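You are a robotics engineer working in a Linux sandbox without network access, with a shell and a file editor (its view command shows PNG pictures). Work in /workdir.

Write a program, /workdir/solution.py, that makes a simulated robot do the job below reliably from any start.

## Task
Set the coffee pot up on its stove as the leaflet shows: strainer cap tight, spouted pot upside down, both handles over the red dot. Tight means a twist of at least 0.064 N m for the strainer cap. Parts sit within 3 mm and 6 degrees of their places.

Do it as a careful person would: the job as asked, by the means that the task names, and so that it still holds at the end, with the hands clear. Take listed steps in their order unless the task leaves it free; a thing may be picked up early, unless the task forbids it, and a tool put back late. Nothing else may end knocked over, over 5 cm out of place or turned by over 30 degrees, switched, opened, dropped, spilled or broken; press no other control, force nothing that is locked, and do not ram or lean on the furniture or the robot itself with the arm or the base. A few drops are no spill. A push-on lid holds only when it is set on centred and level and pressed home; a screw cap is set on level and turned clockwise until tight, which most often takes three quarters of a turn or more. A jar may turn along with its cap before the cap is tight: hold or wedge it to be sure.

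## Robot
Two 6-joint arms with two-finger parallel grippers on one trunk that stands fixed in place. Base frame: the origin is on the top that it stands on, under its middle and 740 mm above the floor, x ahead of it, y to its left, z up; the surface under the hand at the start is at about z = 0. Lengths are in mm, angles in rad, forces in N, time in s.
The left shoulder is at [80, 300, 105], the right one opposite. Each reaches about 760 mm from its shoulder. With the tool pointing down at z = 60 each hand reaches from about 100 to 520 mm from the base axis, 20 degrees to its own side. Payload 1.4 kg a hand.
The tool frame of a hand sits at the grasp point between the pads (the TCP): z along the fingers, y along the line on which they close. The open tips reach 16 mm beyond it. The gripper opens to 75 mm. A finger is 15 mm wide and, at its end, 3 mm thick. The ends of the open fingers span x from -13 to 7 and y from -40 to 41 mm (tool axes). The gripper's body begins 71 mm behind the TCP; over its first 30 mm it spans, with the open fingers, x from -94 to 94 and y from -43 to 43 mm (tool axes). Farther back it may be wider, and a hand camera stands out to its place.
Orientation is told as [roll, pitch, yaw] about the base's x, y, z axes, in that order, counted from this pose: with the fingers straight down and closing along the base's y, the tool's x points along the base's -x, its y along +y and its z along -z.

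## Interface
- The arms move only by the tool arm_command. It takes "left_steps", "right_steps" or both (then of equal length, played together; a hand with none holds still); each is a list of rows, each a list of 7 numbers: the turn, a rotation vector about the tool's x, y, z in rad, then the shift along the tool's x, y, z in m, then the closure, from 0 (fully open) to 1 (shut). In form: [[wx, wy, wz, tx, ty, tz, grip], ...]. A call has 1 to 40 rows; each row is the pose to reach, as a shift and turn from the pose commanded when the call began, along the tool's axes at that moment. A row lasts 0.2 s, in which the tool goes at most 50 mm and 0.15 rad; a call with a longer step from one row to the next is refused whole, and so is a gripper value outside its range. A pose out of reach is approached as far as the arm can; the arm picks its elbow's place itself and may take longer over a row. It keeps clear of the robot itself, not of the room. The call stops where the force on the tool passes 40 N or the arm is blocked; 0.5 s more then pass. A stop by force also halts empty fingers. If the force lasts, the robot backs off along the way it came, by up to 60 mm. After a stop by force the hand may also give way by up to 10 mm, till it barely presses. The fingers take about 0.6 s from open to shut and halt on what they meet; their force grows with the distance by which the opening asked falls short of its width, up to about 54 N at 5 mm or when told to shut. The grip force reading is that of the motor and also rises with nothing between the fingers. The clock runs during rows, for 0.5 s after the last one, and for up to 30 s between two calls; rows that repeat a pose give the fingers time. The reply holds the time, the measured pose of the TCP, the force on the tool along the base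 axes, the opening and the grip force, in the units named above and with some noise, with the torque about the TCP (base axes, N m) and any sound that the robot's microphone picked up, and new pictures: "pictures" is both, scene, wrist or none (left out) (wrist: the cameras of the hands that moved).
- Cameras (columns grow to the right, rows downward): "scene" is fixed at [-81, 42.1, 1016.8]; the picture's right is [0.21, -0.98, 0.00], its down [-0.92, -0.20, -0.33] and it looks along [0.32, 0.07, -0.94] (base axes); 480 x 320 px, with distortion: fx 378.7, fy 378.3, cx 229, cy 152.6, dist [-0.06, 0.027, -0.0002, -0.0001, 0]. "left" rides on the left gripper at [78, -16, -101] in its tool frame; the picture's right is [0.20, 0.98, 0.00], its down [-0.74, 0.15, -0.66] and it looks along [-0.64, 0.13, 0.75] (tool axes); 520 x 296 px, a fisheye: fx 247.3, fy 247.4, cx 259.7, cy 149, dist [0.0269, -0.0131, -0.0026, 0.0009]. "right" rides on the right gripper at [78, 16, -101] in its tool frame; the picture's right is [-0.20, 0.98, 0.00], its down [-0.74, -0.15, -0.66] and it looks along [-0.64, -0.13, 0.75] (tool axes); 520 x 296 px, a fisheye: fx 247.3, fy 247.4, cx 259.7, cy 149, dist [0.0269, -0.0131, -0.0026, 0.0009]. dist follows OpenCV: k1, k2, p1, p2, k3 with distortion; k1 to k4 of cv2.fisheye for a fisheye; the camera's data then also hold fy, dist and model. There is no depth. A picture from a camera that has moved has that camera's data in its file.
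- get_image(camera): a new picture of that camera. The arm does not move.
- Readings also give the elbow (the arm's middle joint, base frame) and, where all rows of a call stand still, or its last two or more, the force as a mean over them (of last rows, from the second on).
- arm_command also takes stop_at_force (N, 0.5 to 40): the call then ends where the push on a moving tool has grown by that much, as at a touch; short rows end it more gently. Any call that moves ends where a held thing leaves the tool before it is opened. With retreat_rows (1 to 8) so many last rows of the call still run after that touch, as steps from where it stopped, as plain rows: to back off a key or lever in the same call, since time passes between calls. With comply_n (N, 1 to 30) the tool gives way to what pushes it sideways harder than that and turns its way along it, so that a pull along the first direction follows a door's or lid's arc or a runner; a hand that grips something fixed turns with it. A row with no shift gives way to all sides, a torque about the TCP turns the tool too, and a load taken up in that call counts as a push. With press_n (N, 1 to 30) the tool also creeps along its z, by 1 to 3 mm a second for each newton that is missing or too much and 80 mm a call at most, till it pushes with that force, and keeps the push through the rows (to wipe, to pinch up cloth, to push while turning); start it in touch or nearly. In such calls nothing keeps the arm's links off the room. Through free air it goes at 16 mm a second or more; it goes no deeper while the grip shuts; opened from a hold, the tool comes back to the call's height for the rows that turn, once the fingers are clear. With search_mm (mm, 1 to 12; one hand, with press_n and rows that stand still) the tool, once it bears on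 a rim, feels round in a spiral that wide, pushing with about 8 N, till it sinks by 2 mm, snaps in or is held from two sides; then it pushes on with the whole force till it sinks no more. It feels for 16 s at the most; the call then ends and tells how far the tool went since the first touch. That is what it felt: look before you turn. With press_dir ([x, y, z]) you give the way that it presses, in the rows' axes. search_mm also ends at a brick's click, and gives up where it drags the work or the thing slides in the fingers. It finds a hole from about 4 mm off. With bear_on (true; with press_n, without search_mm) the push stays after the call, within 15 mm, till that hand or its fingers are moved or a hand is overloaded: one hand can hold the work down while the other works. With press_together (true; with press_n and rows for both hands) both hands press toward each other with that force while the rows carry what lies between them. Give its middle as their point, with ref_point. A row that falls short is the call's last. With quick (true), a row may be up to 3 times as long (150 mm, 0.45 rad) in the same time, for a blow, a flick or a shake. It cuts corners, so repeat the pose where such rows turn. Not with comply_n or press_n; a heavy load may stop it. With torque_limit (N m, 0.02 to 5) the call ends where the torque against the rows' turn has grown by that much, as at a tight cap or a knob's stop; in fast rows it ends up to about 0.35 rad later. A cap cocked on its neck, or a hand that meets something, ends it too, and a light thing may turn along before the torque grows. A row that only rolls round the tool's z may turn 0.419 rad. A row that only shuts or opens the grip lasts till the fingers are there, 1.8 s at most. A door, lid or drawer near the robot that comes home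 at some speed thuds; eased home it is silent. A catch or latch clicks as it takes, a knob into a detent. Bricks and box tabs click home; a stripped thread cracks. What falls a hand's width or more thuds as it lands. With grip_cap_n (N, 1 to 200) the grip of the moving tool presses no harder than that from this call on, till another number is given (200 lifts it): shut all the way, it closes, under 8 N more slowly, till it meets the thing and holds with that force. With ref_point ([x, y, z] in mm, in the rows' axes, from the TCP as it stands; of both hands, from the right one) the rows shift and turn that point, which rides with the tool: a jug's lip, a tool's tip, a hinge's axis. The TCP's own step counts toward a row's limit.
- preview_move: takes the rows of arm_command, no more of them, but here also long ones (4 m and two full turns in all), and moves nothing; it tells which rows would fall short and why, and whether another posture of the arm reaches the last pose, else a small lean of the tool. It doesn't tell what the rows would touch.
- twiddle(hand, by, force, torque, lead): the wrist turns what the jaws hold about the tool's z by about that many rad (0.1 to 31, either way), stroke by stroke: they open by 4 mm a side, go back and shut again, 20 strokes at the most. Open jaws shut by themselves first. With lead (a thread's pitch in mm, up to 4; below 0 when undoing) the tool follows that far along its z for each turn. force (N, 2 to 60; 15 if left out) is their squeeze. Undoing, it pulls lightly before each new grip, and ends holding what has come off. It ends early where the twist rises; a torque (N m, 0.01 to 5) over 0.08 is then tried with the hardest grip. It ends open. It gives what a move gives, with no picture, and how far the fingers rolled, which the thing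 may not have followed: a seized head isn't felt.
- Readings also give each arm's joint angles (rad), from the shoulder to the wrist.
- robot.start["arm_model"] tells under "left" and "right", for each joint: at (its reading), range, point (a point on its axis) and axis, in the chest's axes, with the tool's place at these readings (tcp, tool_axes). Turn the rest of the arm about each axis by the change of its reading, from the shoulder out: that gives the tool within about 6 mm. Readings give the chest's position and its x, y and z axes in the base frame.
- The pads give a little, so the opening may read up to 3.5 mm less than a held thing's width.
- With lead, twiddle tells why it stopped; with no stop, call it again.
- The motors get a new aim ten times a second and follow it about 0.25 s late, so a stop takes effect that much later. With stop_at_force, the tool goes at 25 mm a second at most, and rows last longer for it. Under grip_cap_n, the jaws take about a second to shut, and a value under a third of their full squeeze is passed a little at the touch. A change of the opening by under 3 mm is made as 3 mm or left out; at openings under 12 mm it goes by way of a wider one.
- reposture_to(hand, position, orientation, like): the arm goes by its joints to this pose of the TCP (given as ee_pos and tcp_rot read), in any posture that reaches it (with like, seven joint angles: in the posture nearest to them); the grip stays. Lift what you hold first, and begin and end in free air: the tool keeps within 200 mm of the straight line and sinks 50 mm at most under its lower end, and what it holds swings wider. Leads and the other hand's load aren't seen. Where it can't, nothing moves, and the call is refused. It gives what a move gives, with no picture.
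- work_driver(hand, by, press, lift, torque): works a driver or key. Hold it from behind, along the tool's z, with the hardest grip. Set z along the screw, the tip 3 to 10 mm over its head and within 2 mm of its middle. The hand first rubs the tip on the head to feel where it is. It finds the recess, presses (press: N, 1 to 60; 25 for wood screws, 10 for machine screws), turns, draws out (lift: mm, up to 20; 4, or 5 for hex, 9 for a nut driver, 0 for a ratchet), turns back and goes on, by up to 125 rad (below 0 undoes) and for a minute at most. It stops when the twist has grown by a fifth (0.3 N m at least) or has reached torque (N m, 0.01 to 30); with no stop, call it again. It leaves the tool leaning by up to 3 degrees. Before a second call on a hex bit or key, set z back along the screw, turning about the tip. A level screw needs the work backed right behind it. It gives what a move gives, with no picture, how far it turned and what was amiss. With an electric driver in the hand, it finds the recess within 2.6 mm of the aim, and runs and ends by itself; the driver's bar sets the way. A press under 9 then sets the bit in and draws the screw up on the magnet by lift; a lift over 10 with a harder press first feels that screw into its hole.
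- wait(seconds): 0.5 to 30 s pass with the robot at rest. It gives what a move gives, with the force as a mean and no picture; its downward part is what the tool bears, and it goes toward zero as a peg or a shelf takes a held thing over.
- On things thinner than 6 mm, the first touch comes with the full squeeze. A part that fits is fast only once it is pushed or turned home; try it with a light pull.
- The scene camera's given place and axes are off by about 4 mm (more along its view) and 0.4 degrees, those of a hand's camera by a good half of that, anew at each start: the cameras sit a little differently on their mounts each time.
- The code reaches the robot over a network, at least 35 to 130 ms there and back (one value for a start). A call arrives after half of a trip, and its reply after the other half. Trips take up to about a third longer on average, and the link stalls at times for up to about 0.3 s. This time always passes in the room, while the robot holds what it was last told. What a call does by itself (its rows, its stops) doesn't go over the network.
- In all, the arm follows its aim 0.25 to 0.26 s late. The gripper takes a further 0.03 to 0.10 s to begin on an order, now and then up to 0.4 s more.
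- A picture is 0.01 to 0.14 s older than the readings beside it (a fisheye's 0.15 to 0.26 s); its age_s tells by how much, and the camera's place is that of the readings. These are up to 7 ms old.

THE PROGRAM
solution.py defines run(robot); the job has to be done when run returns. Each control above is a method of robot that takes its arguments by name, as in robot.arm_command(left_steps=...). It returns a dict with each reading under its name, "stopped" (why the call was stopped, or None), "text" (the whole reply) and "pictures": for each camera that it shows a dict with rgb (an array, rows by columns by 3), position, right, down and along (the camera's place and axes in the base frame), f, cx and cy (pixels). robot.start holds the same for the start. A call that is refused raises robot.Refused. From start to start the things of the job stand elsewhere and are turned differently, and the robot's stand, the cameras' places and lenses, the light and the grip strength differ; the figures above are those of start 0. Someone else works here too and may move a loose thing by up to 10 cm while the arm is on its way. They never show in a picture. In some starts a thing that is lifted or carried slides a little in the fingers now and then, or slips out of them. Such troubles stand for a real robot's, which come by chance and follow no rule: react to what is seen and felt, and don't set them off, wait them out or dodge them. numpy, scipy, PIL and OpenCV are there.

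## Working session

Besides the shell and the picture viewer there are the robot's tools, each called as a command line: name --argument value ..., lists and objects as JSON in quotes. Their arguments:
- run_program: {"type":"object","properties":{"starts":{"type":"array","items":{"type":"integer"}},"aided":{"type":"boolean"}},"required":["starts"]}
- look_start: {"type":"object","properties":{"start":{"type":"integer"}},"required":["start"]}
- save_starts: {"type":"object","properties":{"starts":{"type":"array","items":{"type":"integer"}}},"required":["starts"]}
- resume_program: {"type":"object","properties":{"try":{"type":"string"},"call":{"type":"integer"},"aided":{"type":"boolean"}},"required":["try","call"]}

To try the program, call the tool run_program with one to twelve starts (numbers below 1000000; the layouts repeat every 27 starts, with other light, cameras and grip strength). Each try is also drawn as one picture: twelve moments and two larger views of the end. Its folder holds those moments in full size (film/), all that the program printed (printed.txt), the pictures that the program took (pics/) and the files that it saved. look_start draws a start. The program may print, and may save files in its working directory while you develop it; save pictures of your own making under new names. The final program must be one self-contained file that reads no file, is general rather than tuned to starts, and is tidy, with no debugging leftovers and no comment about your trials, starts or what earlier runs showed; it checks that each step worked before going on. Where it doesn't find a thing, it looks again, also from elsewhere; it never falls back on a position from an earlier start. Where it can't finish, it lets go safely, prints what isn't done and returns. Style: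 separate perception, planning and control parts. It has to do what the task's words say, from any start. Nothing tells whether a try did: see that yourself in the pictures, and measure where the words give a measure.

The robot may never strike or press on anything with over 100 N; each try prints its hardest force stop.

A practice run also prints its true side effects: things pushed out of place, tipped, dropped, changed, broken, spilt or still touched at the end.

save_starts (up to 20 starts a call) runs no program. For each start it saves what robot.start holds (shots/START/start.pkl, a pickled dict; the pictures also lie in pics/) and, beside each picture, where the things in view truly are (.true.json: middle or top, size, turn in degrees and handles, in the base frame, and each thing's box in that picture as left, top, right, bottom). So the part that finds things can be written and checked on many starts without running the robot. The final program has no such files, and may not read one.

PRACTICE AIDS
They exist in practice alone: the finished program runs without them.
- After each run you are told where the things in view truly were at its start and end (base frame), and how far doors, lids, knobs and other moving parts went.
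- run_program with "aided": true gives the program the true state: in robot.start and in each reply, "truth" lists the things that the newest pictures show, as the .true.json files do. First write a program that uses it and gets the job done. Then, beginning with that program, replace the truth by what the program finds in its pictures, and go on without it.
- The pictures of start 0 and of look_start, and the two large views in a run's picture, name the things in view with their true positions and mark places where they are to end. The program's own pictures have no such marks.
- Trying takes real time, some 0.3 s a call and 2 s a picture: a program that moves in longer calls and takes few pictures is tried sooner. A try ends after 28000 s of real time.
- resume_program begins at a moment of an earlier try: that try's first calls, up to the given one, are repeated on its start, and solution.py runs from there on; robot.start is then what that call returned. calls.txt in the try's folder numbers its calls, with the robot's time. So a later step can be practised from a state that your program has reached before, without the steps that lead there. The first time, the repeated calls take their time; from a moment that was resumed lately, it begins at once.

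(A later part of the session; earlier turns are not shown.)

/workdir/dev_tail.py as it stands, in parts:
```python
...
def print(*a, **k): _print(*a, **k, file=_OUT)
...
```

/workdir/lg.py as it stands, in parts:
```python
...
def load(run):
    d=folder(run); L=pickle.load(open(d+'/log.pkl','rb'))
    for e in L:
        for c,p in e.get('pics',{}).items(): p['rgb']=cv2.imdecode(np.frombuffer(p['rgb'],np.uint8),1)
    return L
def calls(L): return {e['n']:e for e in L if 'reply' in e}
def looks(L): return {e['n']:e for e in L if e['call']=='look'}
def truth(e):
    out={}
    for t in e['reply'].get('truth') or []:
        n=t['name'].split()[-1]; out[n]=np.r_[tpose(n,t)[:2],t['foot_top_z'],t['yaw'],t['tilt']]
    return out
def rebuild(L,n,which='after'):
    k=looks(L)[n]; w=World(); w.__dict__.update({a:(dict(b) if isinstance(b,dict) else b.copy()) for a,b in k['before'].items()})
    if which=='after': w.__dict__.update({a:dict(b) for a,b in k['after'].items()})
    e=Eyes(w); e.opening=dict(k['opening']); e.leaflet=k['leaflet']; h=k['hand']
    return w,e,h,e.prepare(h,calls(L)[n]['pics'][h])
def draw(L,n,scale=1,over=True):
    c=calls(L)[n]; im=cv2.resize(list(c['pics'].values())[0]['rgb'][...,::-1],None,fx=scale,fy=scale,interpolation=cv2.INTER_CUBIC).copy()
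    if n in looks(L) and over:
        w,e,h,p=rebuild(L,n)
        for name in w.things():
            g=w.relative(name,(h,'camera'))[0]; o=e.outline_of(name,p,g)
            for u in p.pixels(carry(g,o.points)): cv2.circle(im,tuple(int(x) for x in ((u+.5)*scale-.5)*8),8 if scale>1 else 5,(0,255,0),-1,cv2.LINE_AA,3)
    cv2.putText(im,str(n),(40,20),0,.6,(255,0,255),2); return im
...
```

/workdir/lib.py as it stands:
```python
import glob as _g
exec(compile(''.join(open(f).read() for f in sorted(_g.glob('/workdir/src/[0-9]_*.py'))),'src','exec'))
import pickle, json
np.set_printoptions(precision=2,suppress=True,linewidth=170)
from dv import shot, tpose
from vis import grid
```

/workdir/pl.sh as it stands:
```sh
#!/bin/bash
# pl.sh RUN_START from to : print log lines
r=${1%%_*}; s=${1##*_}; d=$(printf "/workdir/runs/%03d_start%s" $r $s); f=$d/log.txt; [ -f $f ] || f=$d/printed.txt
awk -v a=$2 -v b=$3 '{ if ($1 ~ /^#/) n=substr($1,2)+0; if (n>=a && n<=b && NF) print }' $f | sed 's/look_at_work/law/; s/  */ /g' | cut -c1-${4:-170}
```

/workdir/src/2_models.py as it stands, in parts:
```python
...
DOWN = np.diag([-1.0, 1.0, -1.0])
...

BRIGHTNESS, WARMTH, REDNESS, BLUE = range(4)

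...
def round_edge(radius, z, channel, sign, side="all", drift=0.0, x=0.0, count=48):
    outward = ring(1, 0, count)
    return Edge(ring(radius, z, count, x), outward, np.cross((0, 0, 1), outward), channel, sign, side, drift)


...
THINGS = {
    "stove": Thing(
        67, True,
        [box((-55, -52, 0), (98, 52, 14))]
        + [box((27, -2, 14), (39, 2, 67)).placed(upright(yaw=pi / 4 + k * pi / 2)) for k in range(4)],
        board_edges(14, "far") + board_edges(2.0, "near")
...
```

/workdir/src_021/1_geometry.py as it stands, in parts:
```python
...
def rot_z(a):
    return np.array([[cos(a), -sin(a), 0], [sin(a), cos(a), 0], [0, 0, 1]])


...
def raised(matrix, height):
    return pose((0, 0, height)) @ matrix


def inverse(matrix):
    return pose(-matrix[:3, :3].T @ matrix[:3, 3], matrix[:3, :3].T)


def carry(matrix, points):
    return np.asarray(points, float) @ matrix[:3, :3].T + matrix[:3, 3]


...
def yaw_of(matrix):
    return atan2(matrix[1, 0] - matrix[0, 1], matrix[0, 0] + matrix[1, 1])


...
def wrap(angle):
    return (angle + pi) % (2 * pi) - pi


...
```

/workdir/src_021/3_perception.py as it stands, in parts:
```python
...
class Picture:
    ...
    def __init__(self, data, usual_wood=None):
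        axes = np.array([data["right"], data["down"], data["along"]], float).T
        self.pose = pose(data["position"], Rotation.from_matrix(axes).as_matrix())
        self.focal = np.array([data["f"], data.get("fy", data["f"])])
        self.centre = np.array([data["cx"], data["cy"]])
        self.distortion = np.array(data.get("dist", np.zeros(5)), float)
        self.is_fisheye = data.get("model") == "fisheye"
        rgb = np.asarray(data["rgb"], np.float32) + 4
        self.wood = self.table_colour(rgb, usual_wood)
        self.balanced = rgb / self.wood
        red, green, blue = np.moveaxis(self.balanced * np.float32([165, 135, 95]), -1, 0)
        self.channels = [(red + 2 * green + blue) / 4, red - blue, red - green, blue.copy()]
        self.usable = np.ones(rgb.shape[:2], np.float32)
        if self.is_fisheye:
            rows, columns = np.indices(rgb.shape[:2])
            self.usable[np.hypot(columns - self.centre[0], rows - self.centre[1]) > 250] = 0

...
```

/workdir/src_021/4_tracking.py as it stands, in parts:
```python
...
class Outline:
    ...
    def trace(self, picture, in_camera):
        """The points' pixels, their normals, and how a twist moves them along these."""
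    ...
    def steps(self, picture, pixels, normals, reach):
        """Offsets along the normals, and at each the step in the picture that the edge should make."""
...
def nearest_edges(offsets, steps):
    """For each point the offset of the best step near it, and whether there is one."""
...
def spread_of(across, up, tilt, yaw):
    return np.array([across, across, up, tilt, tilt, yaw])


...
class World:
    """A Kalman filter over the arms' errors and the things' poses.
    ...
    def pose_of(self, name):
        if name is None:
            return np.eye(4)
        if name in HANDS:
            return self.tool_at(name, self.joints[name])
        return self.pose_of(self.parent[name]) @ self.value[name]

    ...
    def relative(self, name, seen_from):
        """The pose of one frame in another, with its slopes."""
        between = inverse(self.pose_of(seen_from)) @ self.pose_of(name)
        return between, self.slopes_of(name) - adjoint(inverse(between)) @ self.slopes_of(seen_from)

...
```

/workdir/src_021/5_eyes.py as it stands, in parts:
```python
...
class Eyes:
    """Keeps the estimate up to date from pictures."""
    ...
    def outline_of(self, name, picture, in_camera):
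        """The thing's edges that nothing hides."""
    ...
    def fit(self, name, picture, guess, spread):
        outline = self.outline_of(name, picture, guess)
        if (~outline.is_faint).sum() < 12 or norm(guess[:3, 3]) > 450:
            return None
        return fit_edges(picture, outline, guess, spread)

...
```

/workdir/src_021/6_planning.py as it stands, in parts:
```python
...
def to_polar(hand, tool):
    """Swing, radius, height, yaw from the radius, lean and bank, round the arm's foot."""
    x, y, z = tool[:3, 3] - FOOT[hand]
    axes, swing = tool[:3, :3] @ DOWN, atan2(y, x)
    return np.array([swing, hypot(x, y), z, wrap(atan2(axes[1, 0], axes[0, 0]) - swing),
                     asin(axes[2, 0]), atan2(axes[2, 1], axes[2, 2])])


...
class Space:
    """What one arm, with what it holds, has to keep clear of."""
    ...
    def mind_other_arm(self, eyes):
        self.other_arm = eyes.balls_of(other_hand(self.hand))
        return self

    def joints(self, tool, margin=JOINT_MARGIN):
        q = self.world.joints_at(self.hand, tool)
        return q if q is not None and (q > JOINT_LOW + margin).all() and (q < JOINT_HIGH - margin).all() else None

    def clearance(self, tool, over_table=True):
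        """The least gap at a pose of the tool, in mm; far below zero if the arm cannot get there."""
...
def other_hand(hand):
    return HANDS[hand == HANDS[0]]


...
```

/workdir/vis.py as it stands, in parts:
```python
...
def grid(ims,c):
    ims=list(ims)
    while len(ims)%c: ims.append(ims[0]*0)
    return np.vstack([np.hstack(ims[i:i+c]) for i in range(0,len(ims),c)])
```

```bash
cd /workdir && cat > t_scr.py <<'E'
from lg import *
for run in sys.argv[1:]:
    L=load(run); C=calls(L); print('==',run); last=None; tot=0; line=''; b0=None
    for n,e in C.items():
        if not e['where'].startswith('turn'): 
            if line: print(line); line=''
            continue
        T=truth(e); h='left' if 'left_steps' in e['args'] else 'right'
        if 'cap' not in T or 'basket' not in T: line+=' ?%.2f'%e['reply'][h+'_wrist_torque'][2]; continue
        rel=T['cap'][4]-T['basket'][4]
        if last is not None: tot+=np.degrees(wrap(radians(last-rel)))
        last=rel
        if not line: line='#%d z%.0f boi%s tot%.0f:'%(n,T['cap'][2],'%.0f'%T['boiler'][4] if 'boiler' in T else '?',tot)
        line+=' %.2f/%d'%(e['reply'][h+'_wrist_torque'][2],T['basket'][4])
    print('total',tot,'z',T.get('cap'),'boiler',T.get('boiler'))
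E
python3 t_scr.py 21_0 21_1 21_2 21_3 18
```

```text
== 21_0
#178 z130 boi-153 tot0: 0.08/26 0.06/26 0.05/26 0.04/26 0.10/26 0.09/26 0.10/26 0.07/26
#192 z129 boi-154 tot136: 0.06/26 0.08/26 0.04/26 0.05/26 0.10/26 0.13/26 0.08/26 0.06/26
#206 z128 boi-154 tot275: 0.04/26 0.05/26 0.05/26 0.06/26 0.06/26 0.07/26 0.05/26 0.13/26
#219 z126 boi-154 tot410: 0.07/25 0.05/25 0.06/25 0.06/25 0.06/25 0.07/25 0.12/25 0.08/25
#232 z125 boi-155 tot547: 0.09/25 0.02/25 0.06/25 0.08/25 0.04/25 0.09/25 0.06/25 0.08/25
#247 z124 boi-155 tot682: 0.03/25 0.13/25 0.22/17 0.23/12
total 705.0000000000001 z [209.  47. 124. 137.  91.   0.] boiler [ 210.007   46.751   56.     116.    -159.       0.   ]
== 21_1
#122 z130 boi97 tot0: 0.05/54 0.06/54 0.10/54 0.06/54 0.06/54 0.04/54 0.05/54
#135 z129 boi97 tot120: 0.07/54 0.05/54 0.07/54 0.06/54 0.07/54 0.05/54 -0.03/54
#148 z128 boi97 tot240: 0.07/54 0.08/54 0.08/54 0.06/53 0.08/53 0.03/53 0.05/53
#162 z127 boi97 tot359: 0.06/53 0.08/53 0.07/53 0.06/53 0.05/53 0.03/53 0.02/53
#174 z126 boi97 tot478: 0.06/53 0.08/53 0.08/53 0.07/53 0.06/53 0.03/53 0.05/53
#187 z125 boi97 tot598: 0.03/53 0.03/53 0.08/53 0.04/53 0.05/53 0.05/53 0.07/53
#201 z124 boi91 tot704: 0.23/41 0.24/35
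total 704.0000000000001 z [ 145.   73.  124.  137. -140.    0.] boiler [145.  72.  56. 116.  90.   0.]
== 21_2
#100 z130 boi-29 tot0: 0.02/137 -0.01/137 0.01/137 0.02/137 0.03/137 0.10/137 0.11/137 0.09/137 0.09/137
#117 z129 boi-30 tot155: -0.04/137 -0.03/137 0.05/137 0.03/137 0.07/137 0.07/137 0.12/137 0.14/137 0.09/137 0.10/137
#134 z127 boi-30 tot315: -0.01/137 -0.02/137 0.01/136 0.04/136 0.01/136 0.05/136 0.03/136 0.12/136 0.15/136 0.18/136
total 456.00000000000006 z [180.   9. 126. 139.  86.   0.] boiler [180.285   8.451  56.    116.    -31.      0.   ]
== 21_3
#172 z130 boi-119 tot0: 0.08/163 0.12/163 0.08/163 0.05/163 0.08/163 0.06/163 0.05/163
#184 z129 boi-119 tot120: 0.09/163 0.07/163 0.04/163 0.06/163 0.07/163 0.06/163 0.03/163
#196 z128 boi-120 tot240: 0.08/163 0.10/163 0.04/163 0.05/163 0.08/163 0.09/163 0.05/163
#208 z127 boi-120 tot360: 0.09/163 0.04/163 0.10/163 0.05/163 0.04/163 0.02/163 0.05/163
#220 z126 boi-120 tot479: 0.10/163 0.09/162 0.07/162 0.07/162 0.06/162 0.04/162 0.05/162
#232 z125 boi-120 tot599: 0.10/162 0.08/162 0.07/162 0.06/162 0.05/162 0.07/162 0.11/162
#244 z124 boi-123 tot704: 0.21/150 0.21/145
total 704.0000000000001 z [369. 227. 124. 137.   0.   0.] boiler [ 368.776  226.871   56.     116.    -124.       0.   ]
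== 18
#158 z130 boi97 tot0: 0.05/53 0.04/53 0.00/53 0.03/53 0.02/53 0.01/53 -0.02/53
#173 z129 boi97 tot121: 0.07/53 0.06/53 0.03/53 0.02/53 0.05/53 0.03/53 0.01/53
#186 z128 boi97 tot240: 0.06/53 0.06/53 0.07/53 0.05/52 0.04/52 0.02/52 0.00/52
#201 z127 boi96 tot359: 0.06/52 0.05/52 0.03/52 0.06/52 0.02/52 0.03/52 0.01/52
#213 z126 boi96 tot479: 0.01/52 0.08/52 0.05/52 0.08/52 0.07/52 0.01/52 0.04/52
#228 z125 boi96 tot599: 0.10/52 0.07/52 0.06/52 0.02/52 0.06/52 0.07/52 0.11/51
#242 z124 boi92 tot704: 0.20/39 0.22/33
total 704.0000000000001 z [ 146.   72.  124.  137. -141.    0.] boiler [146.047  72.018  56.    116.     92.      0.   ]
```

```bash
cd /workdir && ./pl.sh 21_3 96 101 150; ./pl.sh 21_3 157 170 150;  ./pl.sh 21_3 302 322 150; ./pl.sh 21_0 276 279; ./pl.sh 21_0 294 297; python3 - <<'E'
from lg import *
ims=[]
for run,ns in (('21_3',(99,100,164,311,314,316)),('21_0',(278,296)),('21_2',(40,))):
    L=load(run)
    ims+=[draw(L,n,1) for n in ns if 'pics' in calls(L)[n]]
cv2.imwrite('v/a.png',grid(ims,3))
E
```

```text
#96 home_in l cap | cap 0.80/64/2 sto 0.54/46/0 
#98 grip l cap | cap 1.00/43/0 sto 0.59/46/0 
#99 lift l cap | cap 1.00/43/0 sto 0.51/51/0 bur 0.00/12/0 
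#99 checkpoint cap held left lean 0.25 merit 31
#100 law l cap,basket | cap 0.48/42/1 cap 0.48/42/0 bas 0.66/59/2 sto 0.96/25/1 boi 0.46/24/1 NOT SEEN {'cap'} MISS [-1.8 0.9 19.9] y0.0 t0.4 true [-2
#100 TROUBLE ('the cap cannot be made out in the fingers',) put_on<bring<place<tighten_cap<attempt<run
Setback: the cap cannot be made out in the fingers
#157 lift l cap | cap 1.00/43/0 sto 0.93/56/0 bur 0.03/32/1 
#157 checkpoint cap held left lean 0.25 merit 31
#158 law l cap,basket | cap 0.50/42/1 bas 0.62/56/0 sto 0.97/29/1 boi 0.50/24/0 MISS [ 1.5 1.2 16.8] y0.0 t0.5 true [ 0.9 0.5 15.8] y0 t1
#159 law l cap,basket | cap 0.50/42/0 bas 0.63/52/0 sto 0.97/29/0 boi 0.46/24/0 MISS [ 0. 0.6 13.1] y0.0 t0.1 true [ 0. 0. 12.8] y0 t0
#160 law l cap,basket | cap 0.45/42/0 cap 0.45/42/0 bas 0.68/38/0 sto 0.91/34/0 boi 0.38/24/0 NOT SEEN {'cap'} MISS [0. 0.1 7.5] y0.0 t0.0 true [0. 0.
#161 law l cap,basket | cap 0.45/42/0 cap 0.45/42/0 bas 0.49/37/0 bas 0.62/37/1 sto 1.00/39/0 boi 0.33/24/0 NOT SEEN {'basket', 'cap'} MISS [0.1 0.2 0
#164 leave_on_stove l cap | cap 0.39/64/0 cap 0.41/64/0 sto 0.88/26/0 boi 0.58/24/0 bas 0.92/36/1 NOT SEEN {'cap'} MISS [-0.1 0.2 0.3] y0.0 t0.0 true 
#164 TROUBLE ('the cap is not where it was',) __init__<expect<leave_on_stove<put_on<bring<place
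Setback: the cap is not where it was
#167 confirm l cap | cap 0.59/64/0 sto 0.95/66/1 boi 0.83/24/1 bas 0.90/41/0 MISS [ 0.1 0.2 -0.1] y0.0 t0.3 true [ 0. 0. -0.2] y0 t0
#168 tighten l cap | cap 0.59/64/1 sto 1.00/16/1 bas 0.78/37/0 MISS [ 0. 0.2 -0.1] y0.0 t0.1 true [ 0. 0. -0.2] y0 t0
#169 grip l cap | cap 0.69/64/1 sto 0.90/21/0 bas 0.79/38/0 MISS [ 0. 0.2 -0.2] y0.0 t0.3 true [ 0. 0. -0.2] y0 t0
#302 lift l pot | pot 0.94/48/0 
#302 checkpoint pot held left lean 0.52 merit 27
#303 law l pot,basket | pot 0.56/48/1 bas 0.88/17/1 cap 0.90/21/0 MISS [ 2.7 1.8 29.6] y-0.4 t0.3 true [ 2. 1.7 28. ] y-2 t1
#304 law l pot,basket | pot 0.53/47/0 bas 0.93/15/0 cap 0.94/16/0 MISS [ 0.6 -0.4 25.1] y-0.1 t0.4 true [ 0.8 -0.4 23. ] y-1 t1
#305 law l pot,basket | pot 0.50/48/1 bas 0.93/15/0 cap 0.75/12/1 MISS [ 0.4 0.2 21.4] y0.0 t0.1 true [ 0.3 0.4 19. ] y-1 t1
#306 law l pot,basket | pot 0.46/48/0 pot 0.48/48/0 bas 1.00/14/0 NOT SEEN {'pot'} MISS [ 0.7 0.4 12.9] y-0.0 t0.1 true [ 0.3 0.4 11. ] y-1 t1
#307 law l pot,basket | pot 0.48/48/0 pot 0.48/48/0 bas 1.00/13/0 NOT SEEN {'pot'} MISS [-0. 0. 5.1] y0.1 t0.2 true [-0.6 -0.1 3. ] y-1 t1
#308 law l pot,basket | pot 0.48/48/0 pot 0.47/47/0 bas 0.77/13/0 NOT SEEN {'pot'} MISS [-0.9 1.1 0.6] y-0.1 t0.5 true [-0.6 -0.1 -1. ] y-1 t1
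#311 leave_on_stove l pot | pot 0.44/64/0 pot 0.44/64/0 NOT SEEN {'pot'} MISS [-0.9 1.1 0.6] y-0.1 t0.5 true [-0.6 -0.1 0. ] y-1 t0
#311 TROUBLE ('the pot is not where it was',) __init__<expect<leave_on_stove<put_on<bring<place
Setback: the pot is not where it was
#316 confirm l pot | pot 0.52/88/1 sto 0.96/55/0 boi 1.00/24/1 bas 0.28/18/1 MISS [-1.1 0.8 0.5] y-1.3 t0.7 true [-0.6 -0.1 0. ] y-1 t0
#316 checkpoint the pot's handle over the dot
#317 straighten l pot | pot 0.27/88/1 pot 0.43/88/1 boi 0.85/20/1 bas 0.00/13/1 NOT SEEN {'pot'} MISS [-0.7 0.4 0. ] y-1.3 t0.1 true [-0.6 -0.1 0. ] y
#318 straighten l pot | pot 0.42/88/1 pot 0.57/88/2 sto 0.94/33/0 boi 1.00/24/0 NOT SEEN {'pot'} MISS [-0.7 0.4 0.1] y-1.3 t0.1 true [-0.6 -0.1 0. ] y
#318 TROUBLE ('the pot is not where it was',) __init__<straighten<attempt<run<run<run
Setback: the pot is not where it was
#321 confirm l pot | pot 0.51/88/0 sto 0.98/56/0 boi 1.00/24/0 bas 0.20/15/1 MISS [-0.7 0.4 0.1] y-1.4 t0.1 true [-0.6 -0.1 0. ] y-1 t0
#322 straighten l pot | pot 0.22/88/4 pot 0.42/88/3 boi 0.95/20/4 bas 0.00/14/0 NOT SEEN {'pot'} MISS [-0.7 0.5 0.1] y-1.4 t0.1 true [-0.6 -0.1 0. ] y
#276 grip l pot | pot 0.86/51/1 sto 0.83/42/1 bur 0.35/17/0 
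#277 lift l pot | pot 0.86/51/0 sto 0.97/32/0 bur 0.27/22/1 
#277 checkpoint pot held left lean 0.52 merit 26
#278 law l pot,basket | pot 0.45/51/1 pot 0.62/48/1 bas 0.94/16/0 cap 0.94/17/0 NOT SEEN {'pot'} MISS [ 3. -2.3 29.7] y0.0 t0.9 true [ 3.4 -2.1 28. ] y-1 t1
#278 TROUBLE ('the pot cannot be made out in the fingers',) put_on<bring<place<attempt<run<run
Setback: the pot cannot be made out in the fingers
#294 grip r pot | pot 1.00/45/1 sto 0.82/44/4 
#295 lift r pot | pot 0.91/45/0 sto 0.82/38/1 
#295 checkpoint pot held right lean 0.38 merit 29
#296 law r pot,basket | pot 0.91/44/0 cap 0.87/15/2 NOT SEEN {'basket'} MISS [-0.6 -0.1 27.8] y-0.0 t0.6 true [-1.5 -1.2 26. ] y1 t1
#296 TROUBLE ('the basket is not where it was',) put_on<bring<place<attempt<run<run
Setback: the basket is not where it was
```

View /workdir/v/a.png

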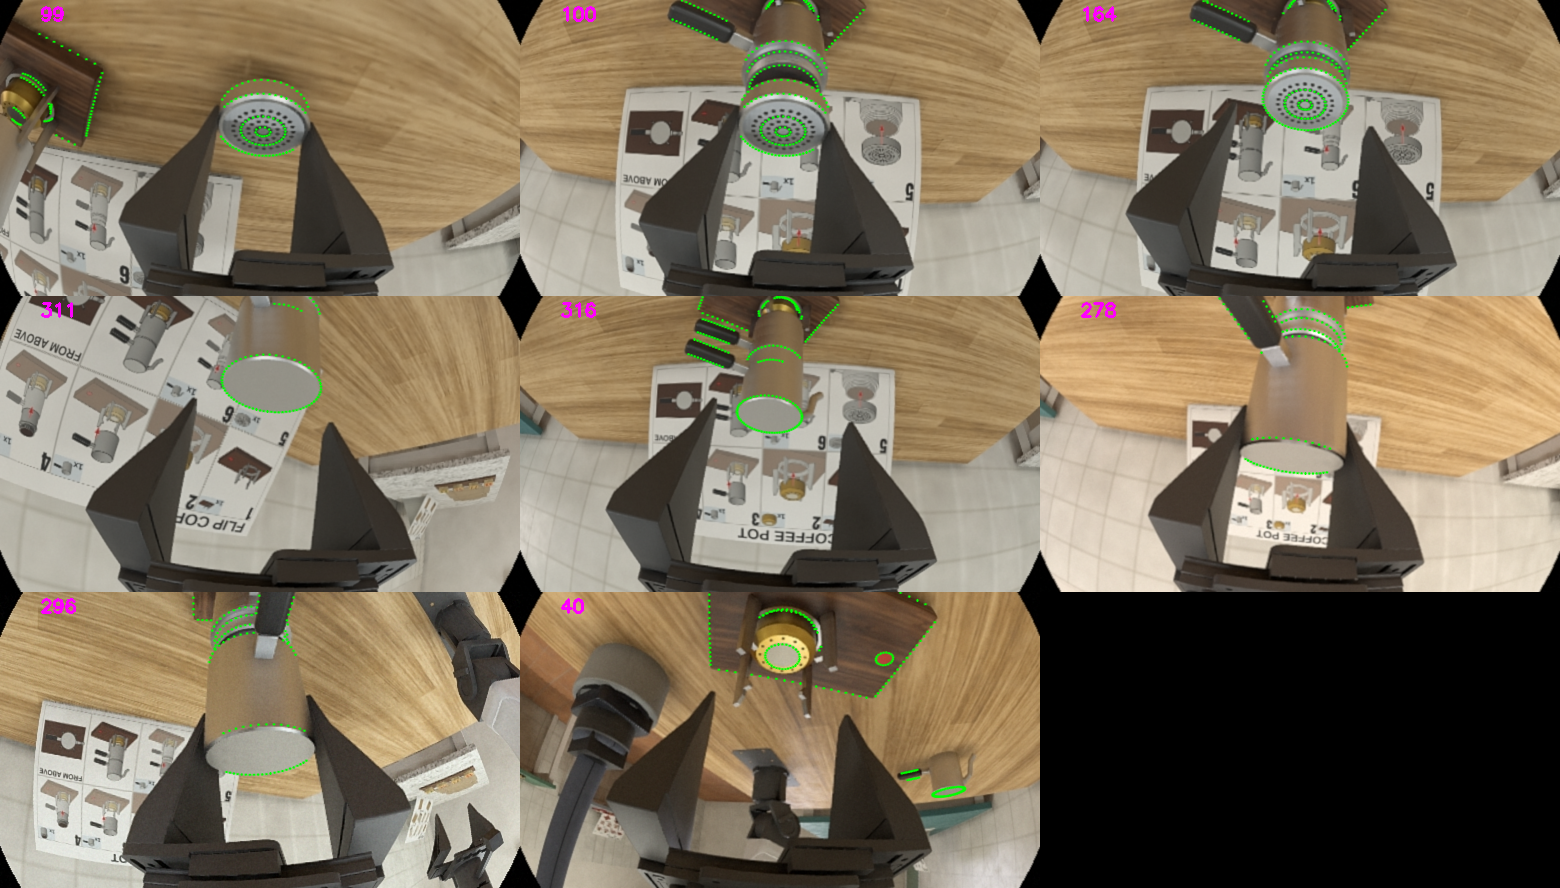

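```bash
cd /workdir && ./pl.sh 21_4 38 60 150; ./pl.sh 21_3 46 56 150;  python3 - <<'E'
from lg import *
for run,n in (('21_4',46),('21_3',50)):
    L=load(run); print({k:v.round(0).tolist() for k,v in truth(calls(L)[n]).items()})
    e=[e for e in L if e['call']=='checkpoint' and e['n']==n][-1]; st=e['state']
    w=World(); w.__dict__.update(st['world']); ey=Eyes(w); ey.__dict__.update(st['eyes']); ey.world=w
    mer,h,hold,goal=e['more']['transfer']
    s=Space(ey,h).mind_other_arm(ey); a=w.pose_of(h); b=raised(goal,25)@inverse(w.value['boiler'])
    print(h,'from',to_polar(h,a),s.joints(a),s.clearance(a),'\n to',to_polar(h,b),s.joints(b),s.clearance(b), 'other',w.pose_of(other_hand(h))[:3,3], 'leaflet',ey.leaflet[:3,3],yaw_of(ey.leaflet))
E
```

```text
#39 leave_on_stove r burner | bur 1.00/32/4 sto 0.80/51/1 boi 1.00/56/0 pot 1.00/24/0 MISS [ 2.1 -0.4 1.4] y0.0 t0.1 true [0.4 0.5 0. ] y0 t0
#39 checkpoint the boiler on the posts
#41 check l boiler | boi 0.96/76/4 bas 0.88/89/1 cap 1.00/64/0 
#42 check l boiler | boi 0.94/80/1 bas 1.00/66/2 cap 0.98/53/1 
#43 check l boiler | boi 0.92/75/2 cap 0.98/43/1 
#45 grip l boiler | boi 0.98/54/1 cap 0.91/64/1 
#46 lift l boiler | boi 0.95/55/0 bas 0.90/20/0 cap 0.97/64/2 
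#46 checkpoint boiler held left lean 0.25 merit 31
#46 TROUBLE ('the left arm finds no clear way',) route<travel<put_on<bring<place<attempt
Setback: the left arm finds no clear way
#48 put_down l boiler | boi 0.93/55/0 cap 0.90/39/1 
#53 put_down l boiler | boi 0.94/72/1 bas 0.85/60/2 cap 1.00/34/1 
#55 TROUBLE ('the right arm finds no clear way',) route<travel<reach_for<bring<place<attempt
Setback: the right arm finds no clear way
#55 TROUBLE ('the right arm finds no clear way',) route<travel<reach_for<bring<place<attempt
Setback: the right arm finds no clear way
#55 TROUBLE ('the right arm finds no clear way',) route<travel<reach_for<bring<place<attempt
Setback: the right arm finds no clear way
#55 TROUBLE ('the right arm finds no clear way',) route<travel<reach_for<bring<place<attempt
Setback: the right arm finds no clear way
#55 TROUBLE ('the right arm finds no clear way',) route<travel<reach_for<bring<place<attempt
Setback: the right arm finds no clear way
#55 TROUBLE ('the right arm finds no clear way',) route<travel<reach_for<bring<place<attempt
Setback: the right arm finds no clear way
Not done: the boiler on the posts; the basket in the boiler; the cap tight; the boiler's handle over the dot; the pot on top; the pot's handle over th
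END ['the burner in its ring']
#46 home_in r boiler | boi 0.89/18/0 sto 0.65/43/0 cap 0.57/44/1 
#47 home_in r boiler | boi 0.89/18/0 sto 0.70/43/0 cap 0.57/44/1 
#49 grip r boiler | boi 1.00/17/0 sto 0.55/42/4 cap 0.57/44/1 
#50 lift r boiler | boi 1.00/17/0 sto 0.76/41/1 cap 0.78/64/0 
#50 checkpoint boiler held right lean 0.85 merit 25
#50 TROUBLE ('the right arm finds no clear way',) route<travel<put_on<bring<place<attempt
Setback: the right arm finds no clear way
#51 TROUBLE ('the right arm finds no clear way',) route<travel<put_down<free_hands<attempt<run
Setback: the right arm finds no clear way
#53 put_down r boiler | boi 1.00/17/0 sto 0.72/83/1 bur 0.66/32/4 
{'stove': [122.0, -119.0, 0.0, 67.0, 176.0, 0.0], 'burner': [122.0, -120.0, 16.0, 40.0, -15.0, 0.0], 'boiler': [293.0, 209.0, 24.0, 84.0, -137.0, 0.0], 'basket': [501.0, 218.0, 0.0, 68.0, 147.0, 0.0], 'pot': [249.0, -261.0, 0.0, 60.0, 69.0, 0.0], 'cap': [305.0, 307.0, 0.0, 13.0, -69.0, 0.0], 'leaflet': [531.0, -104.0, 0.0, 265.0, -89.0, 0.0]}
left from [ -0.367 252.556  72.717   0.582   0.245   0.008] [ 0.378 -0.095  2.12   0.92   1.71   0.517] 23.988386704135245 
 to [ -1.421 427.393 129.646   0.816   0.243   0.005] [1.408 0.621 0.961 1.386 1.729 0.725] -48.44319069166501 other [ 241.073 -148.851  234.749] leaflet [ 532. -100.    0.] -1.4660765716752373
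{'stove': [367.0, 228.0, 0.0, 67.0, -119.0, 0.0], 'burner': [368.0, 227.0, 16.0, 40.0, -5.0, 0.0], 'boiler': [108.0, 169.0, 19.0, 81.0, -69.0, 1.0], 'basket': [196.0, 342.0, 0.0, 68.0, -144.0, 0.0], 'pot': [269.0, -176.0, 0.0, 60.0, -119.0, 0.0], 'cap': [346.0, 411.0, 0.0, 13.0, 28.0, 0.0], 'leaflet': [569.0, 206.0, 0.0, 265.0, -88.0, 0.0]}
right from [  1.464 471.865  68.982   0.293   0.838   0.01 ] [ 1.387  0.263  1.905  0.155  1.289 -0.198] -11.523335359234437 
 to [  1.045 607.596 130.267  -0.139   0.851  -0.002] [1.07  0.768 0.903 0.62  1.698 0.166] -59.19795297277817 other [284.899 231.281 237.302] leaflet [568. 212.   0.] -1.5358897417550097
```

View /workdir/runs/021_start4/film.png

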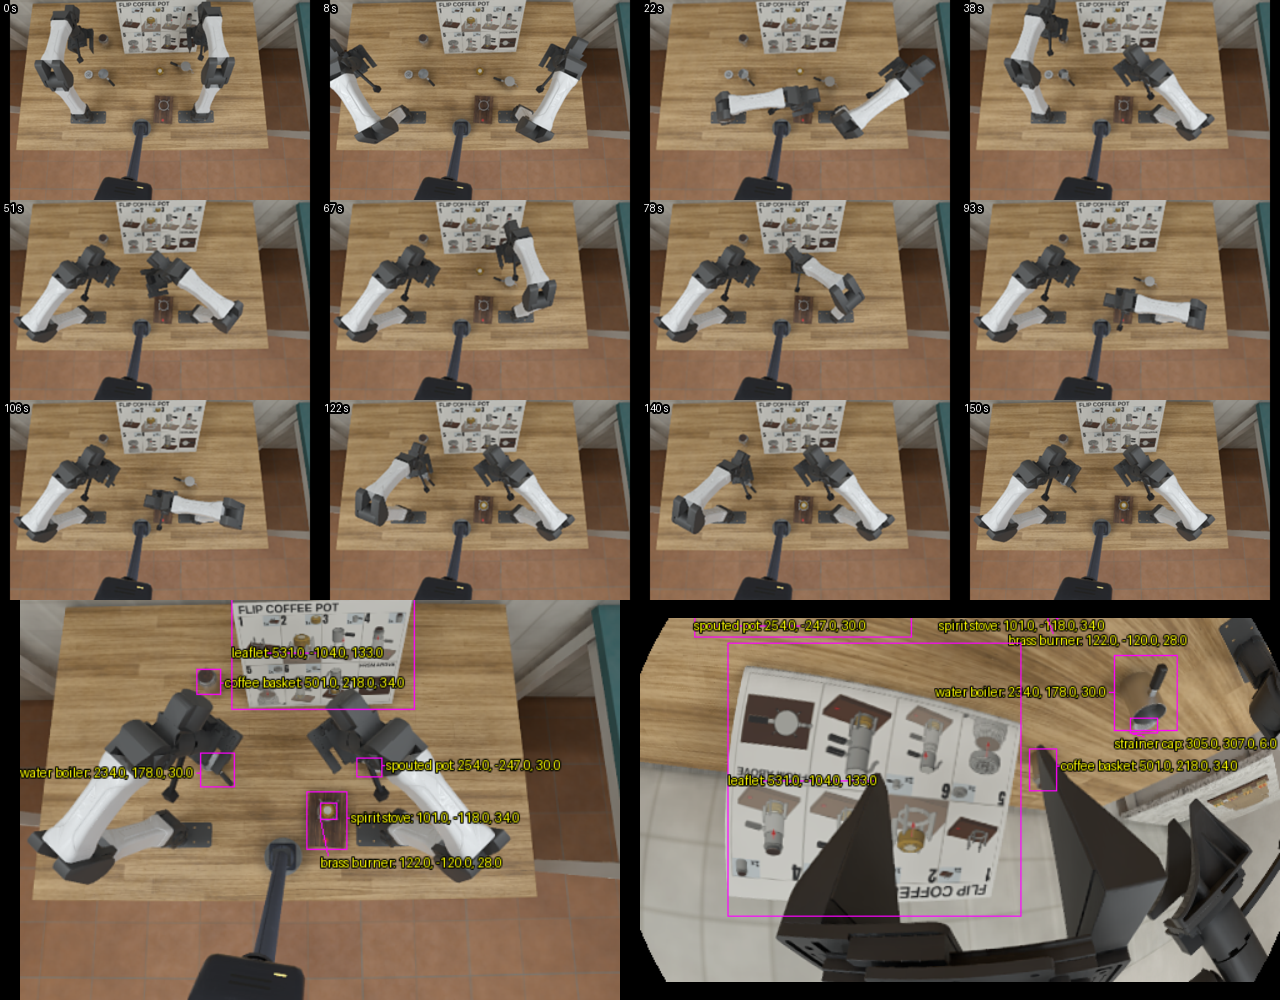

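```bash
cd /workdir && ./pl.sh 21_0 31 124 190 | grep -v -e 'check l' -e home_in | sed 's/|.*MISS/ /' | awk 'NR<24 || NR>70' | cut -c1-100; python3 lg.py 21_0 39,40,47 1.5
```

```text
#31 lift l burner | bur 0.59/32/1 
#31 checkpoint burner held left lean 0.38 merit 33
#33 law l burner,stove   [ 3.5 -0.8 62.5] y-0.0 t0.6 true [ 4. -1.2 62. ] y-0 t1
#34 law l burner,stove   [-0.8 -0.6 57.9] y-0.0 t0.3 true [-0.4 -1.2 58. ] y-0 t1
#35 law l burner,stove   [-0.6 -0.7 54.5] y-0.0 t0.3 true [-0.4 -1.2 54. ] y-0 t1
#36 law l burner,stove   [-0.6 0.4 53.5] y-0.0 t0.3 true [ 0. -0.3 53. ] y-0 t1
#37 law l burner,stove   [ 0.7 -0.1 54.5] y-0.0 t0.3 true [ 1.4 0.2 54. ] y-0 t1
#38 law l burner,stove   [ 0.3 -0. 46.4] y-0.0 t0.0 true [ 0.9 -0.7 46. ] y-0 t1
#39 law l burner,stove   [-0.3 -0. 34. ] y-0.0 t0.1 true [ 0.5 0.6 34. ] y-0 t1
#40 law l burner,stove   [ 0.4 0.5 21.9] y-0.0 t0.2 true [ 1.4 0.2 22. ] y-0 t1
#41 law l burner,stove   [ 1.4 -0.1 9.2] y-0.0 t0.1 true [ 2.3 -0.3 9. ] y-0 t1
#42 law l burner,stove   [ 2. -0.3 4.3] y-0.0 t0.1 true [ 2.3 -0.3 4. ] y-0 t1
#43 law l burner,stove   [ 0.9 -1.2 52.6] y-0.0 t0.2 true [ 1.4 -2.1 52. ] y-0 t1
#44 law l burner,stove   [ 0.4 -1.7 53.1] y-0.0 t0.3 true [ 1.4 -2.1 53. ] y-0 t1
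#45 law l burner,stove   [ 0.8 -0.6 53.3] y-0.0 t0.2 true [ 0.9 -0.7 53. ] y-0 t1
#46 law l burner,stove   [ 0. -0.4 53.3] y-0.0 t0.1 true [ 0.9 -0.7 53. ] y-0 t1
#47 law l burner,stove   [ 0.1 -1.3 45.4] y-0.0 t0.2 true [ 0.5 -1.6 45. ] y-0 t1
#48 law l burner,stove   [ 0.2 -0.8 33.2] y-0.0 t0.4 true [ 1.4 0.2 33. ] y-0 t1
#49 law l burner,stove   [ 1.4 -0.3 21. ] y-0.0 t0.4 true [ 2.3 -0.3 21. ] y-0 t1
#50 law l burner,stove   [ 1.5 1.2 10. ] y-0.0 t0.1 true [ 1.8 1. 10. ] y-0 t1
#51 law l burner,stove   [ 1. -0.2 5.3] y-0.0 t0.2 true [ 2.3 -0.3 5. ] y-0 t1
#52 law l burner,stove   [ 1.6 -0.2 54.3] y-0.0 t0.1 true [ 2.3 -0.3 54. ] y-0 t1
#53 law l burner,stove   [ 1.1 -0.6 53.5] y-0.0 t0.2 true [ 2.3 -0.3 53. ] y-0 t1
Setback: the burner does not go onto its seat
#101 put_down l burner | bur 0.84/32/0 sto 0.94/130/3 pot 0.62/50/2 
#106 put_down l burner | bur 1.00/32/0 sto 0.98/125/2 pot 0.58/69/2 
#112 grip l burner | bur 0.94/32/2 sto 0.84/62/2 cap 0.95/44/1 pot 0.85/33/0 
#113 lift l burner | bur 0.97/32/0 sto 0.94/67/1 cap 0.92/64/0 pot 0.80/41/0 
#113 checkpoint burner held left lean 0.38 merit 33
#114 law l burner,stove   [ 1.4 1.3 66.1] y0.0 t0.4 true [ 3.2 1.5 67. ] y-0 t1
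#115 law l burner,stove   [ 0.8 -0.3 59.1] y0.0 t0.0 true [ 2.7 -1.6 60. ] y-0 t1
#116 law l burner,stove   [-0.2 -0.9 54. ] y0.0 t0.2 true [ 1.8 -1.2 55. ] y-0 t1
#117 law l burner,stove   [ 0.3 0.5 54.2] y0.0 t0.1 true [ 1.4 0.2 55. ] y-0 t1
#118 law l burner,stove   [ 1. -0.6 45.6] y0.0 t0.1 true [ 2.3 -0.3 46. ] y-0 t1
#119 law l burner,stove   [-0.2 0.1 34.4] y0.0 t0.1 true [ 0.5 0.6 34. ] y-0 t1
#120 law l burner,stove   [-0.1 0.3 22.1] y0.0 t0.1 true [ 0.5 0.6 22. ] y-0 t1
#121 law l burner,stove   [ 0.5 -0.1 10.1] y0.0 t0.1 true [ 1.4 0.2 10. ] y-0 t1
#122 law l burner,stove   [ 0.1 0.2 -0. ] y0.0 t0.1 true [0.5 0.6 0. ] y-0 t1
39 
40 
47 
```

View /workdir/v/a.png

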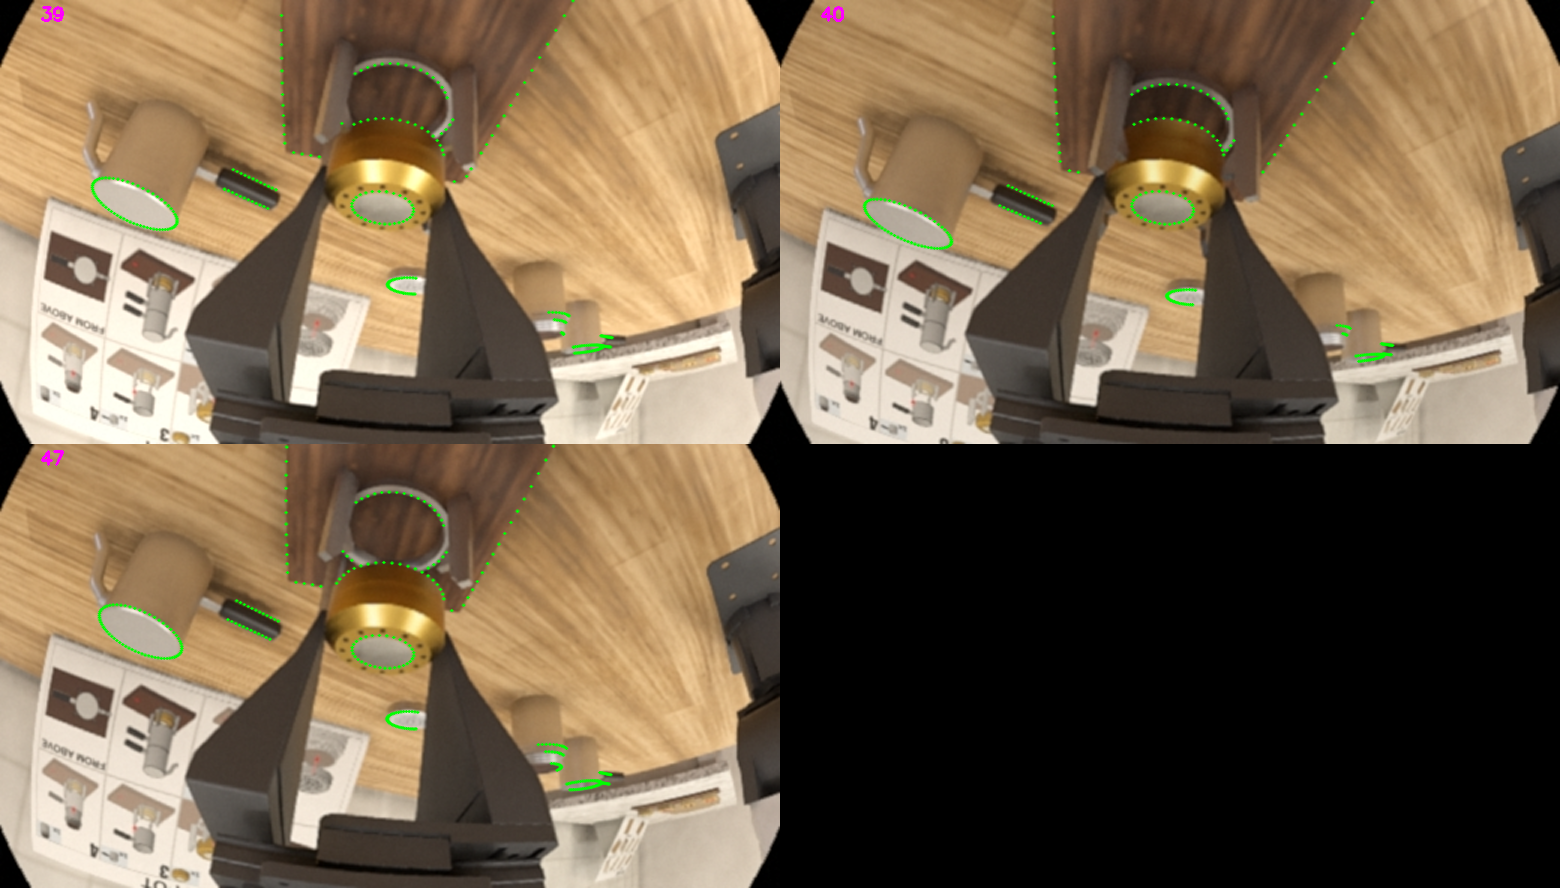

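```bash
cd /workdir && ./pl.sh 21_0 53 99 190 | sed 's/|.*MISS/ /; s/law l burner,stove//; s/y-*0.0 t...//' | cut -c1-60 | awk '{print}' | paste - - | column -t -s$'\t'; python3 - <<'E'
from lg import *
for run in ('21_0','21_1','21_2','21_3','21_4','21_5','18'):
    L=load(run); C=calls(L); K=looks(L)
    for n,k in K.items():
        if k['first'][:2]==('burner','stove') and C[n]['where'].startswith('lower'):
            w=World(); w.__dict__.update(k['after']); T=truth(C[n]); h=k['hand']
            if T['burner'][2]>24: continue
            tool=w.pose_of(h); st=w.pose_of('stove'); ax=tool[:3,:3]@DOWN; yaw=atan2(ax[1,0],ax[0,0])
            d=rot_z(-yaw)@(np.r_[T['burner'][:3]-T['stove'][:3]]-(0,0,16))
            tip=rot_z(-yaw)@(carry(tool,(1,0,15.5))-w.pose_of('burner')[:3,3])
            print(run,n,'rel yaw %.0f lean %.2f bank %.3f'%(np.degrees(wrap(yaw-yaw_of(st))),asin(ax[2,0]),atan2(ax[2,1],ax[2,2])),'burner (away from cam +x)',d.round(1),'tip',tip.round(1),'F',(rot_z(-yaw)@C[n]['reply'][h+'_wrist_force']).round(1))
E
```

```text
21_0 42 rel yaw -180 lean 0.35 bank -0.016 burner (away from cam +x) [-2.3  0.3  4. ] tip [ 4.   0.1 11.1] F [-0.7 -2.3  5.7]
21_0 51 rel yaw -180 lean 0.36 bank -0.014 burner (away from cam +x) [-2.3  0.3  5. ] tip [ 3.7  0.2 11.2] F [-1.7  0.6  3.7]
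21_0 57 rel yaw 180 lean 0.35 bank -0.007 burner (away from cam +x) [-3.2  0.8  8. ] tip [ 3.8  0.1 11.3] F [ 1.4  1.4 -1.3]
21_0 58 rel yaw 180 lean 0.35 bank -0.009 burner (away from cam +x) [-3.2  0.8  4. ] tip [ 3.8  0.1 11.2] F [ 0.1 -0.9  3.2]
21_0 69 rel yaw -180 lean 0.35 bank -0.014 burner (away from cam +x) [-2.7 -0.6  4. ] tip [ 3.9  0.3 11.1] F [-1.1 -0.7  4.1]
21_0 78 rel yaw 180 lean 0.36 bank -0.002 burner (away from cam +x) [-3.2 -1.5  8. ] tip [ 3.9  0.1 11.2] F [-0.8 -0.5 -0.5]
21_0 79 rel yaw 180 lean 0.36 bank -0.009 burner (away from cam +x) [-3.2 -1.5  5. ] tip [ 3.8  0.3 11.1] F [-1.  -2.5  5.4]
21_0 88 rel yaw -180 lean 0.35 bank -0.016 burner (away from cam +x) [-2.3  0.3  5. ] tip [ 3.8  0.3 11.2] F [-1.   0.2  3.4]
21_0 99 rel yaw 180 lean 0.35 bank -0.015 burner (away from cam +x) [-3.2 -1.5  4. ] tip [ 3.9  0.4 11. ] F [-0.4  2.1  2.1]
21_0 122 rel yaw 180 lean 0.35 bank 0.008 burner (away from cam +x) [-0.5 -0.6  0. ] tip [ 1.2  0.1 13. ] F [-0.8  0.3 -0.9]
21_1 54 rel yaw -0 lean 0.36 bank -0.004 burner (away from cam +x) [ 0.3 -0.   0. ] tip [ 1.4  0.6 14.8] F [ 3.6 -2.2  1.1]
21_2 37 rel yaw -90 lean 0.38 bank -0.005 burner (away from cam +x) [-0.   0.9  2. ] tip [ 1.6 -0.7 13. ] F [0.5 1.2 2.9]
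21_3 36 rel yaw -180 lean 0.36 bank 0.002 burner (away from cam +x) [-0.4 -0.9  0. ] tip [-0.7 -0.9 16. ] F [ 0.4 -3.2  0.2]
21_4 36 rel yaw -179 lean 0.36 bank -0.012 burner (away from cam +x) [-1.5  0.4  3. ] tip [ 1.7 -0.3 13.2] F [-0.3  2.5  4.5]
21_5 35 rel yaw 90 lean 0.33 bank 0.009 burner (away from cam +x) [-0.5  0.7  2. ] tip [ 1.  -0.3 14.8] F [ 5.3 -0.8  1.4]
21_5 107 rel yaw 90 lean 0.36 bank 0.000 burner (away from cam +x) [-0.5  0.7  0. ] tip [-0.1 -0.3 17. ] F [ 0.9 -0.8 -0.5]
18 38 rel yaw -180 lean 0.36 bank -0.012 burner (away from cam +x) [-1.4 -0.8  3. ] tip [-0.2 -0.9  9.7] F [ 0.1 -0.   4.8]
18 47 rel yaw -180 lean 0.36 bank -0.019 burner (away from cam +x) [-1.6 -1.8  4. ] tip [ 0.  -0.8  9.7] F [-0.6 -0.2  1.5]
18 57 rel yaw -180 lean 0.37 bank -0.013 burner (away from cam +x) [-1.3  0.2  3. ] tip [-0.2 -0.8  9.8] F [-0.7  0.2 -0.7]
18 67 rel yaw 180 lean 0.37 bank -0.007 burner (away from cam +x) [-0.3  0.   3. ] tip [-0.2 -0.9 10. ] F [-0.8  1.1  3.9]
18 75 rel yaw -180 lean 0.37 bank -0.009 burner (away from cam +x) [-0.3  0.   3. ] tip [-0.3 -0.9 10.2] F [-0.7 -0.7  0.2]bash: column: command not found
```

```bash
cd /workdir && python3 - <<'E'
p='src/2_models.py'; s=open(p).read()
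s=s.replace("BRIGHTNESS, WARMTH, REDNESS, BLUE = range(4)","BRIGHTNESS, WARMTH, REDNESS, BLUE, YELLOWNESS = range(5)")
open(p,'w').write(s)
p='src/3_perception.py'; s=open(p).read()
s=s.replace("red - green, blue.copy()]","red - green, blue.copy(), red / 2 - blue]")
open(p,'w').write(s)
E
cat > t_wick.py <<'E'
from lg import *
import collections
base=THINGS['burner']; R=collections.defaultdict(list)
for run in ('21_0','21_1','21_2','21_3','21_4','21_5'):
    L=load(run); C=calls(L); K=looks(L)
    for n,k in list(K.items())[:70:2]:
        if 'burner' not in k['first'] or 'pics' not in C[n]: continue
        w,e,h,p=rebuild(L,n); g=w.relative('burner',(h,'camera'))[0]
        for tag,ch,sg in (('blue',BLUE,-1),('warm',WARMTH,1),('yell',YELLOWNESS,1)):
            THINGS['burner']=base._replace(edges=[round_edge(11.05,24.7,ch,sg,drift=1.5,count=32)])
            o=e.outline_of('burner',p,g)
            if len(o.rows)<30: continue
            f=e.fit('burner',p,g,np.diag(spread_of(1.5,1.5,.004,.005)**2))
            if f is None: continue
            px,nr,sl=o.trace(p,f.pose); m,ok=nearest_edges(*o.steps(p,px,nr,3))
            # radius bias at the estimated depth
            px,nr,sl=o.trace(p,g); m2,ok2=nearest_edges(*o.steps(p,px,nr,3))
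            b=np.linalg.lstsq(np.c_[np.ones(32),nr][ok2],m2[ok2],rcond=None)[0] if len(o.rows)==32 and ok2.sum()>10 else [np.nan]*3
            R[tag,run].append((f.support,np.median(abs(m)),b[0],w.parent['burner'] is None))
for k in sorted(R):
    a=np.array(R[k]); print(k,len(a),'support min %.2f med %.2f mad %.2f'%(a[:,0].min(),np.median(a[:,0]),np.median(a[:,1])),'bias px on table %.2f other %.2f'%(np.nanmedian(a[a[:,3]==1,2]),np.nanmedian(a[a[:,3]==0,2])))
E
python3 t_wick.py
```

```text
('blue', '21_0') 29 support min 0.62 med 0.88 mad 0.22 bias px on table -0.26 other -0.03
('blue', '21_1') 14 support min 0.84 med 0.98 mad 0.16 bias px on table 0.05 other -0.06
('blue', '21_2') 11 support min 0.69 med 0.88 mad 0.13 bias px on table 0.01 other -0.11
('blue', '21_3') 8 support min 0.88 med 0.97 mad 0.10 bias px on table 0.02 other 0.01
('blue', '21_4') 9 support min 0.84 med 0.94 mad 0.21 bias px on table 0.05 other 0.03
('blue', '21_5') 30 support min 0.94 med 1.00 mad 0.12 bias px on table 0.12 other -0.12
('warm', '21_0') 29 support min 1.00 med 1.00 mad 0.20 bias px on table -0.06 other -0.30
('warm', '21_1') 14 support min 1.00 med 1.00 mad 0.11 bias px on table -0.03 other -0.15
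('warm', '21_2') 11 support min 1.00 med 1.00 mad 0.14 bias px on table -0.05 other -0.26
('warm', '21_3') 8 support min 1.00 med 1.00 mad 0.11 bias px on table -0.03 other -0.14
('warm', '21_4') 9 support min 1.00 med 1.00 mad 0.17 bias px on table -0.05 other -0.29
('warm', '21_5') 30 support min 1.00 med 1.00 mad 0.17 bias px on table 0.03 other -0.27
('yell', '21_0') 29 support min 0.91 med 1.00 mad 0.18 bias px on table -0.12 other -0.23
('yell', '21_1') 14 support min 1.00 med 1.00 mad 0.12 bias px on table 0.03 other -0.17
('yell', '21_2') 11 support min 0.97 med 1.00 mad 0.12 bias px on table -0.02 other -0.27
('yell', '21_3') 8 support min 1.00 med 1.00 mad 0.08 bias px on table 0.00 other -0.08
('yell', '21_4') 9 support min 1.00 med 1.00 mad 0.15 bias px on table 0.01 other -0.21
('yell', '21_5') 30 support min 1.00 med 1.00 mad 0.10 bias px on table 0.07 other -0.18
```

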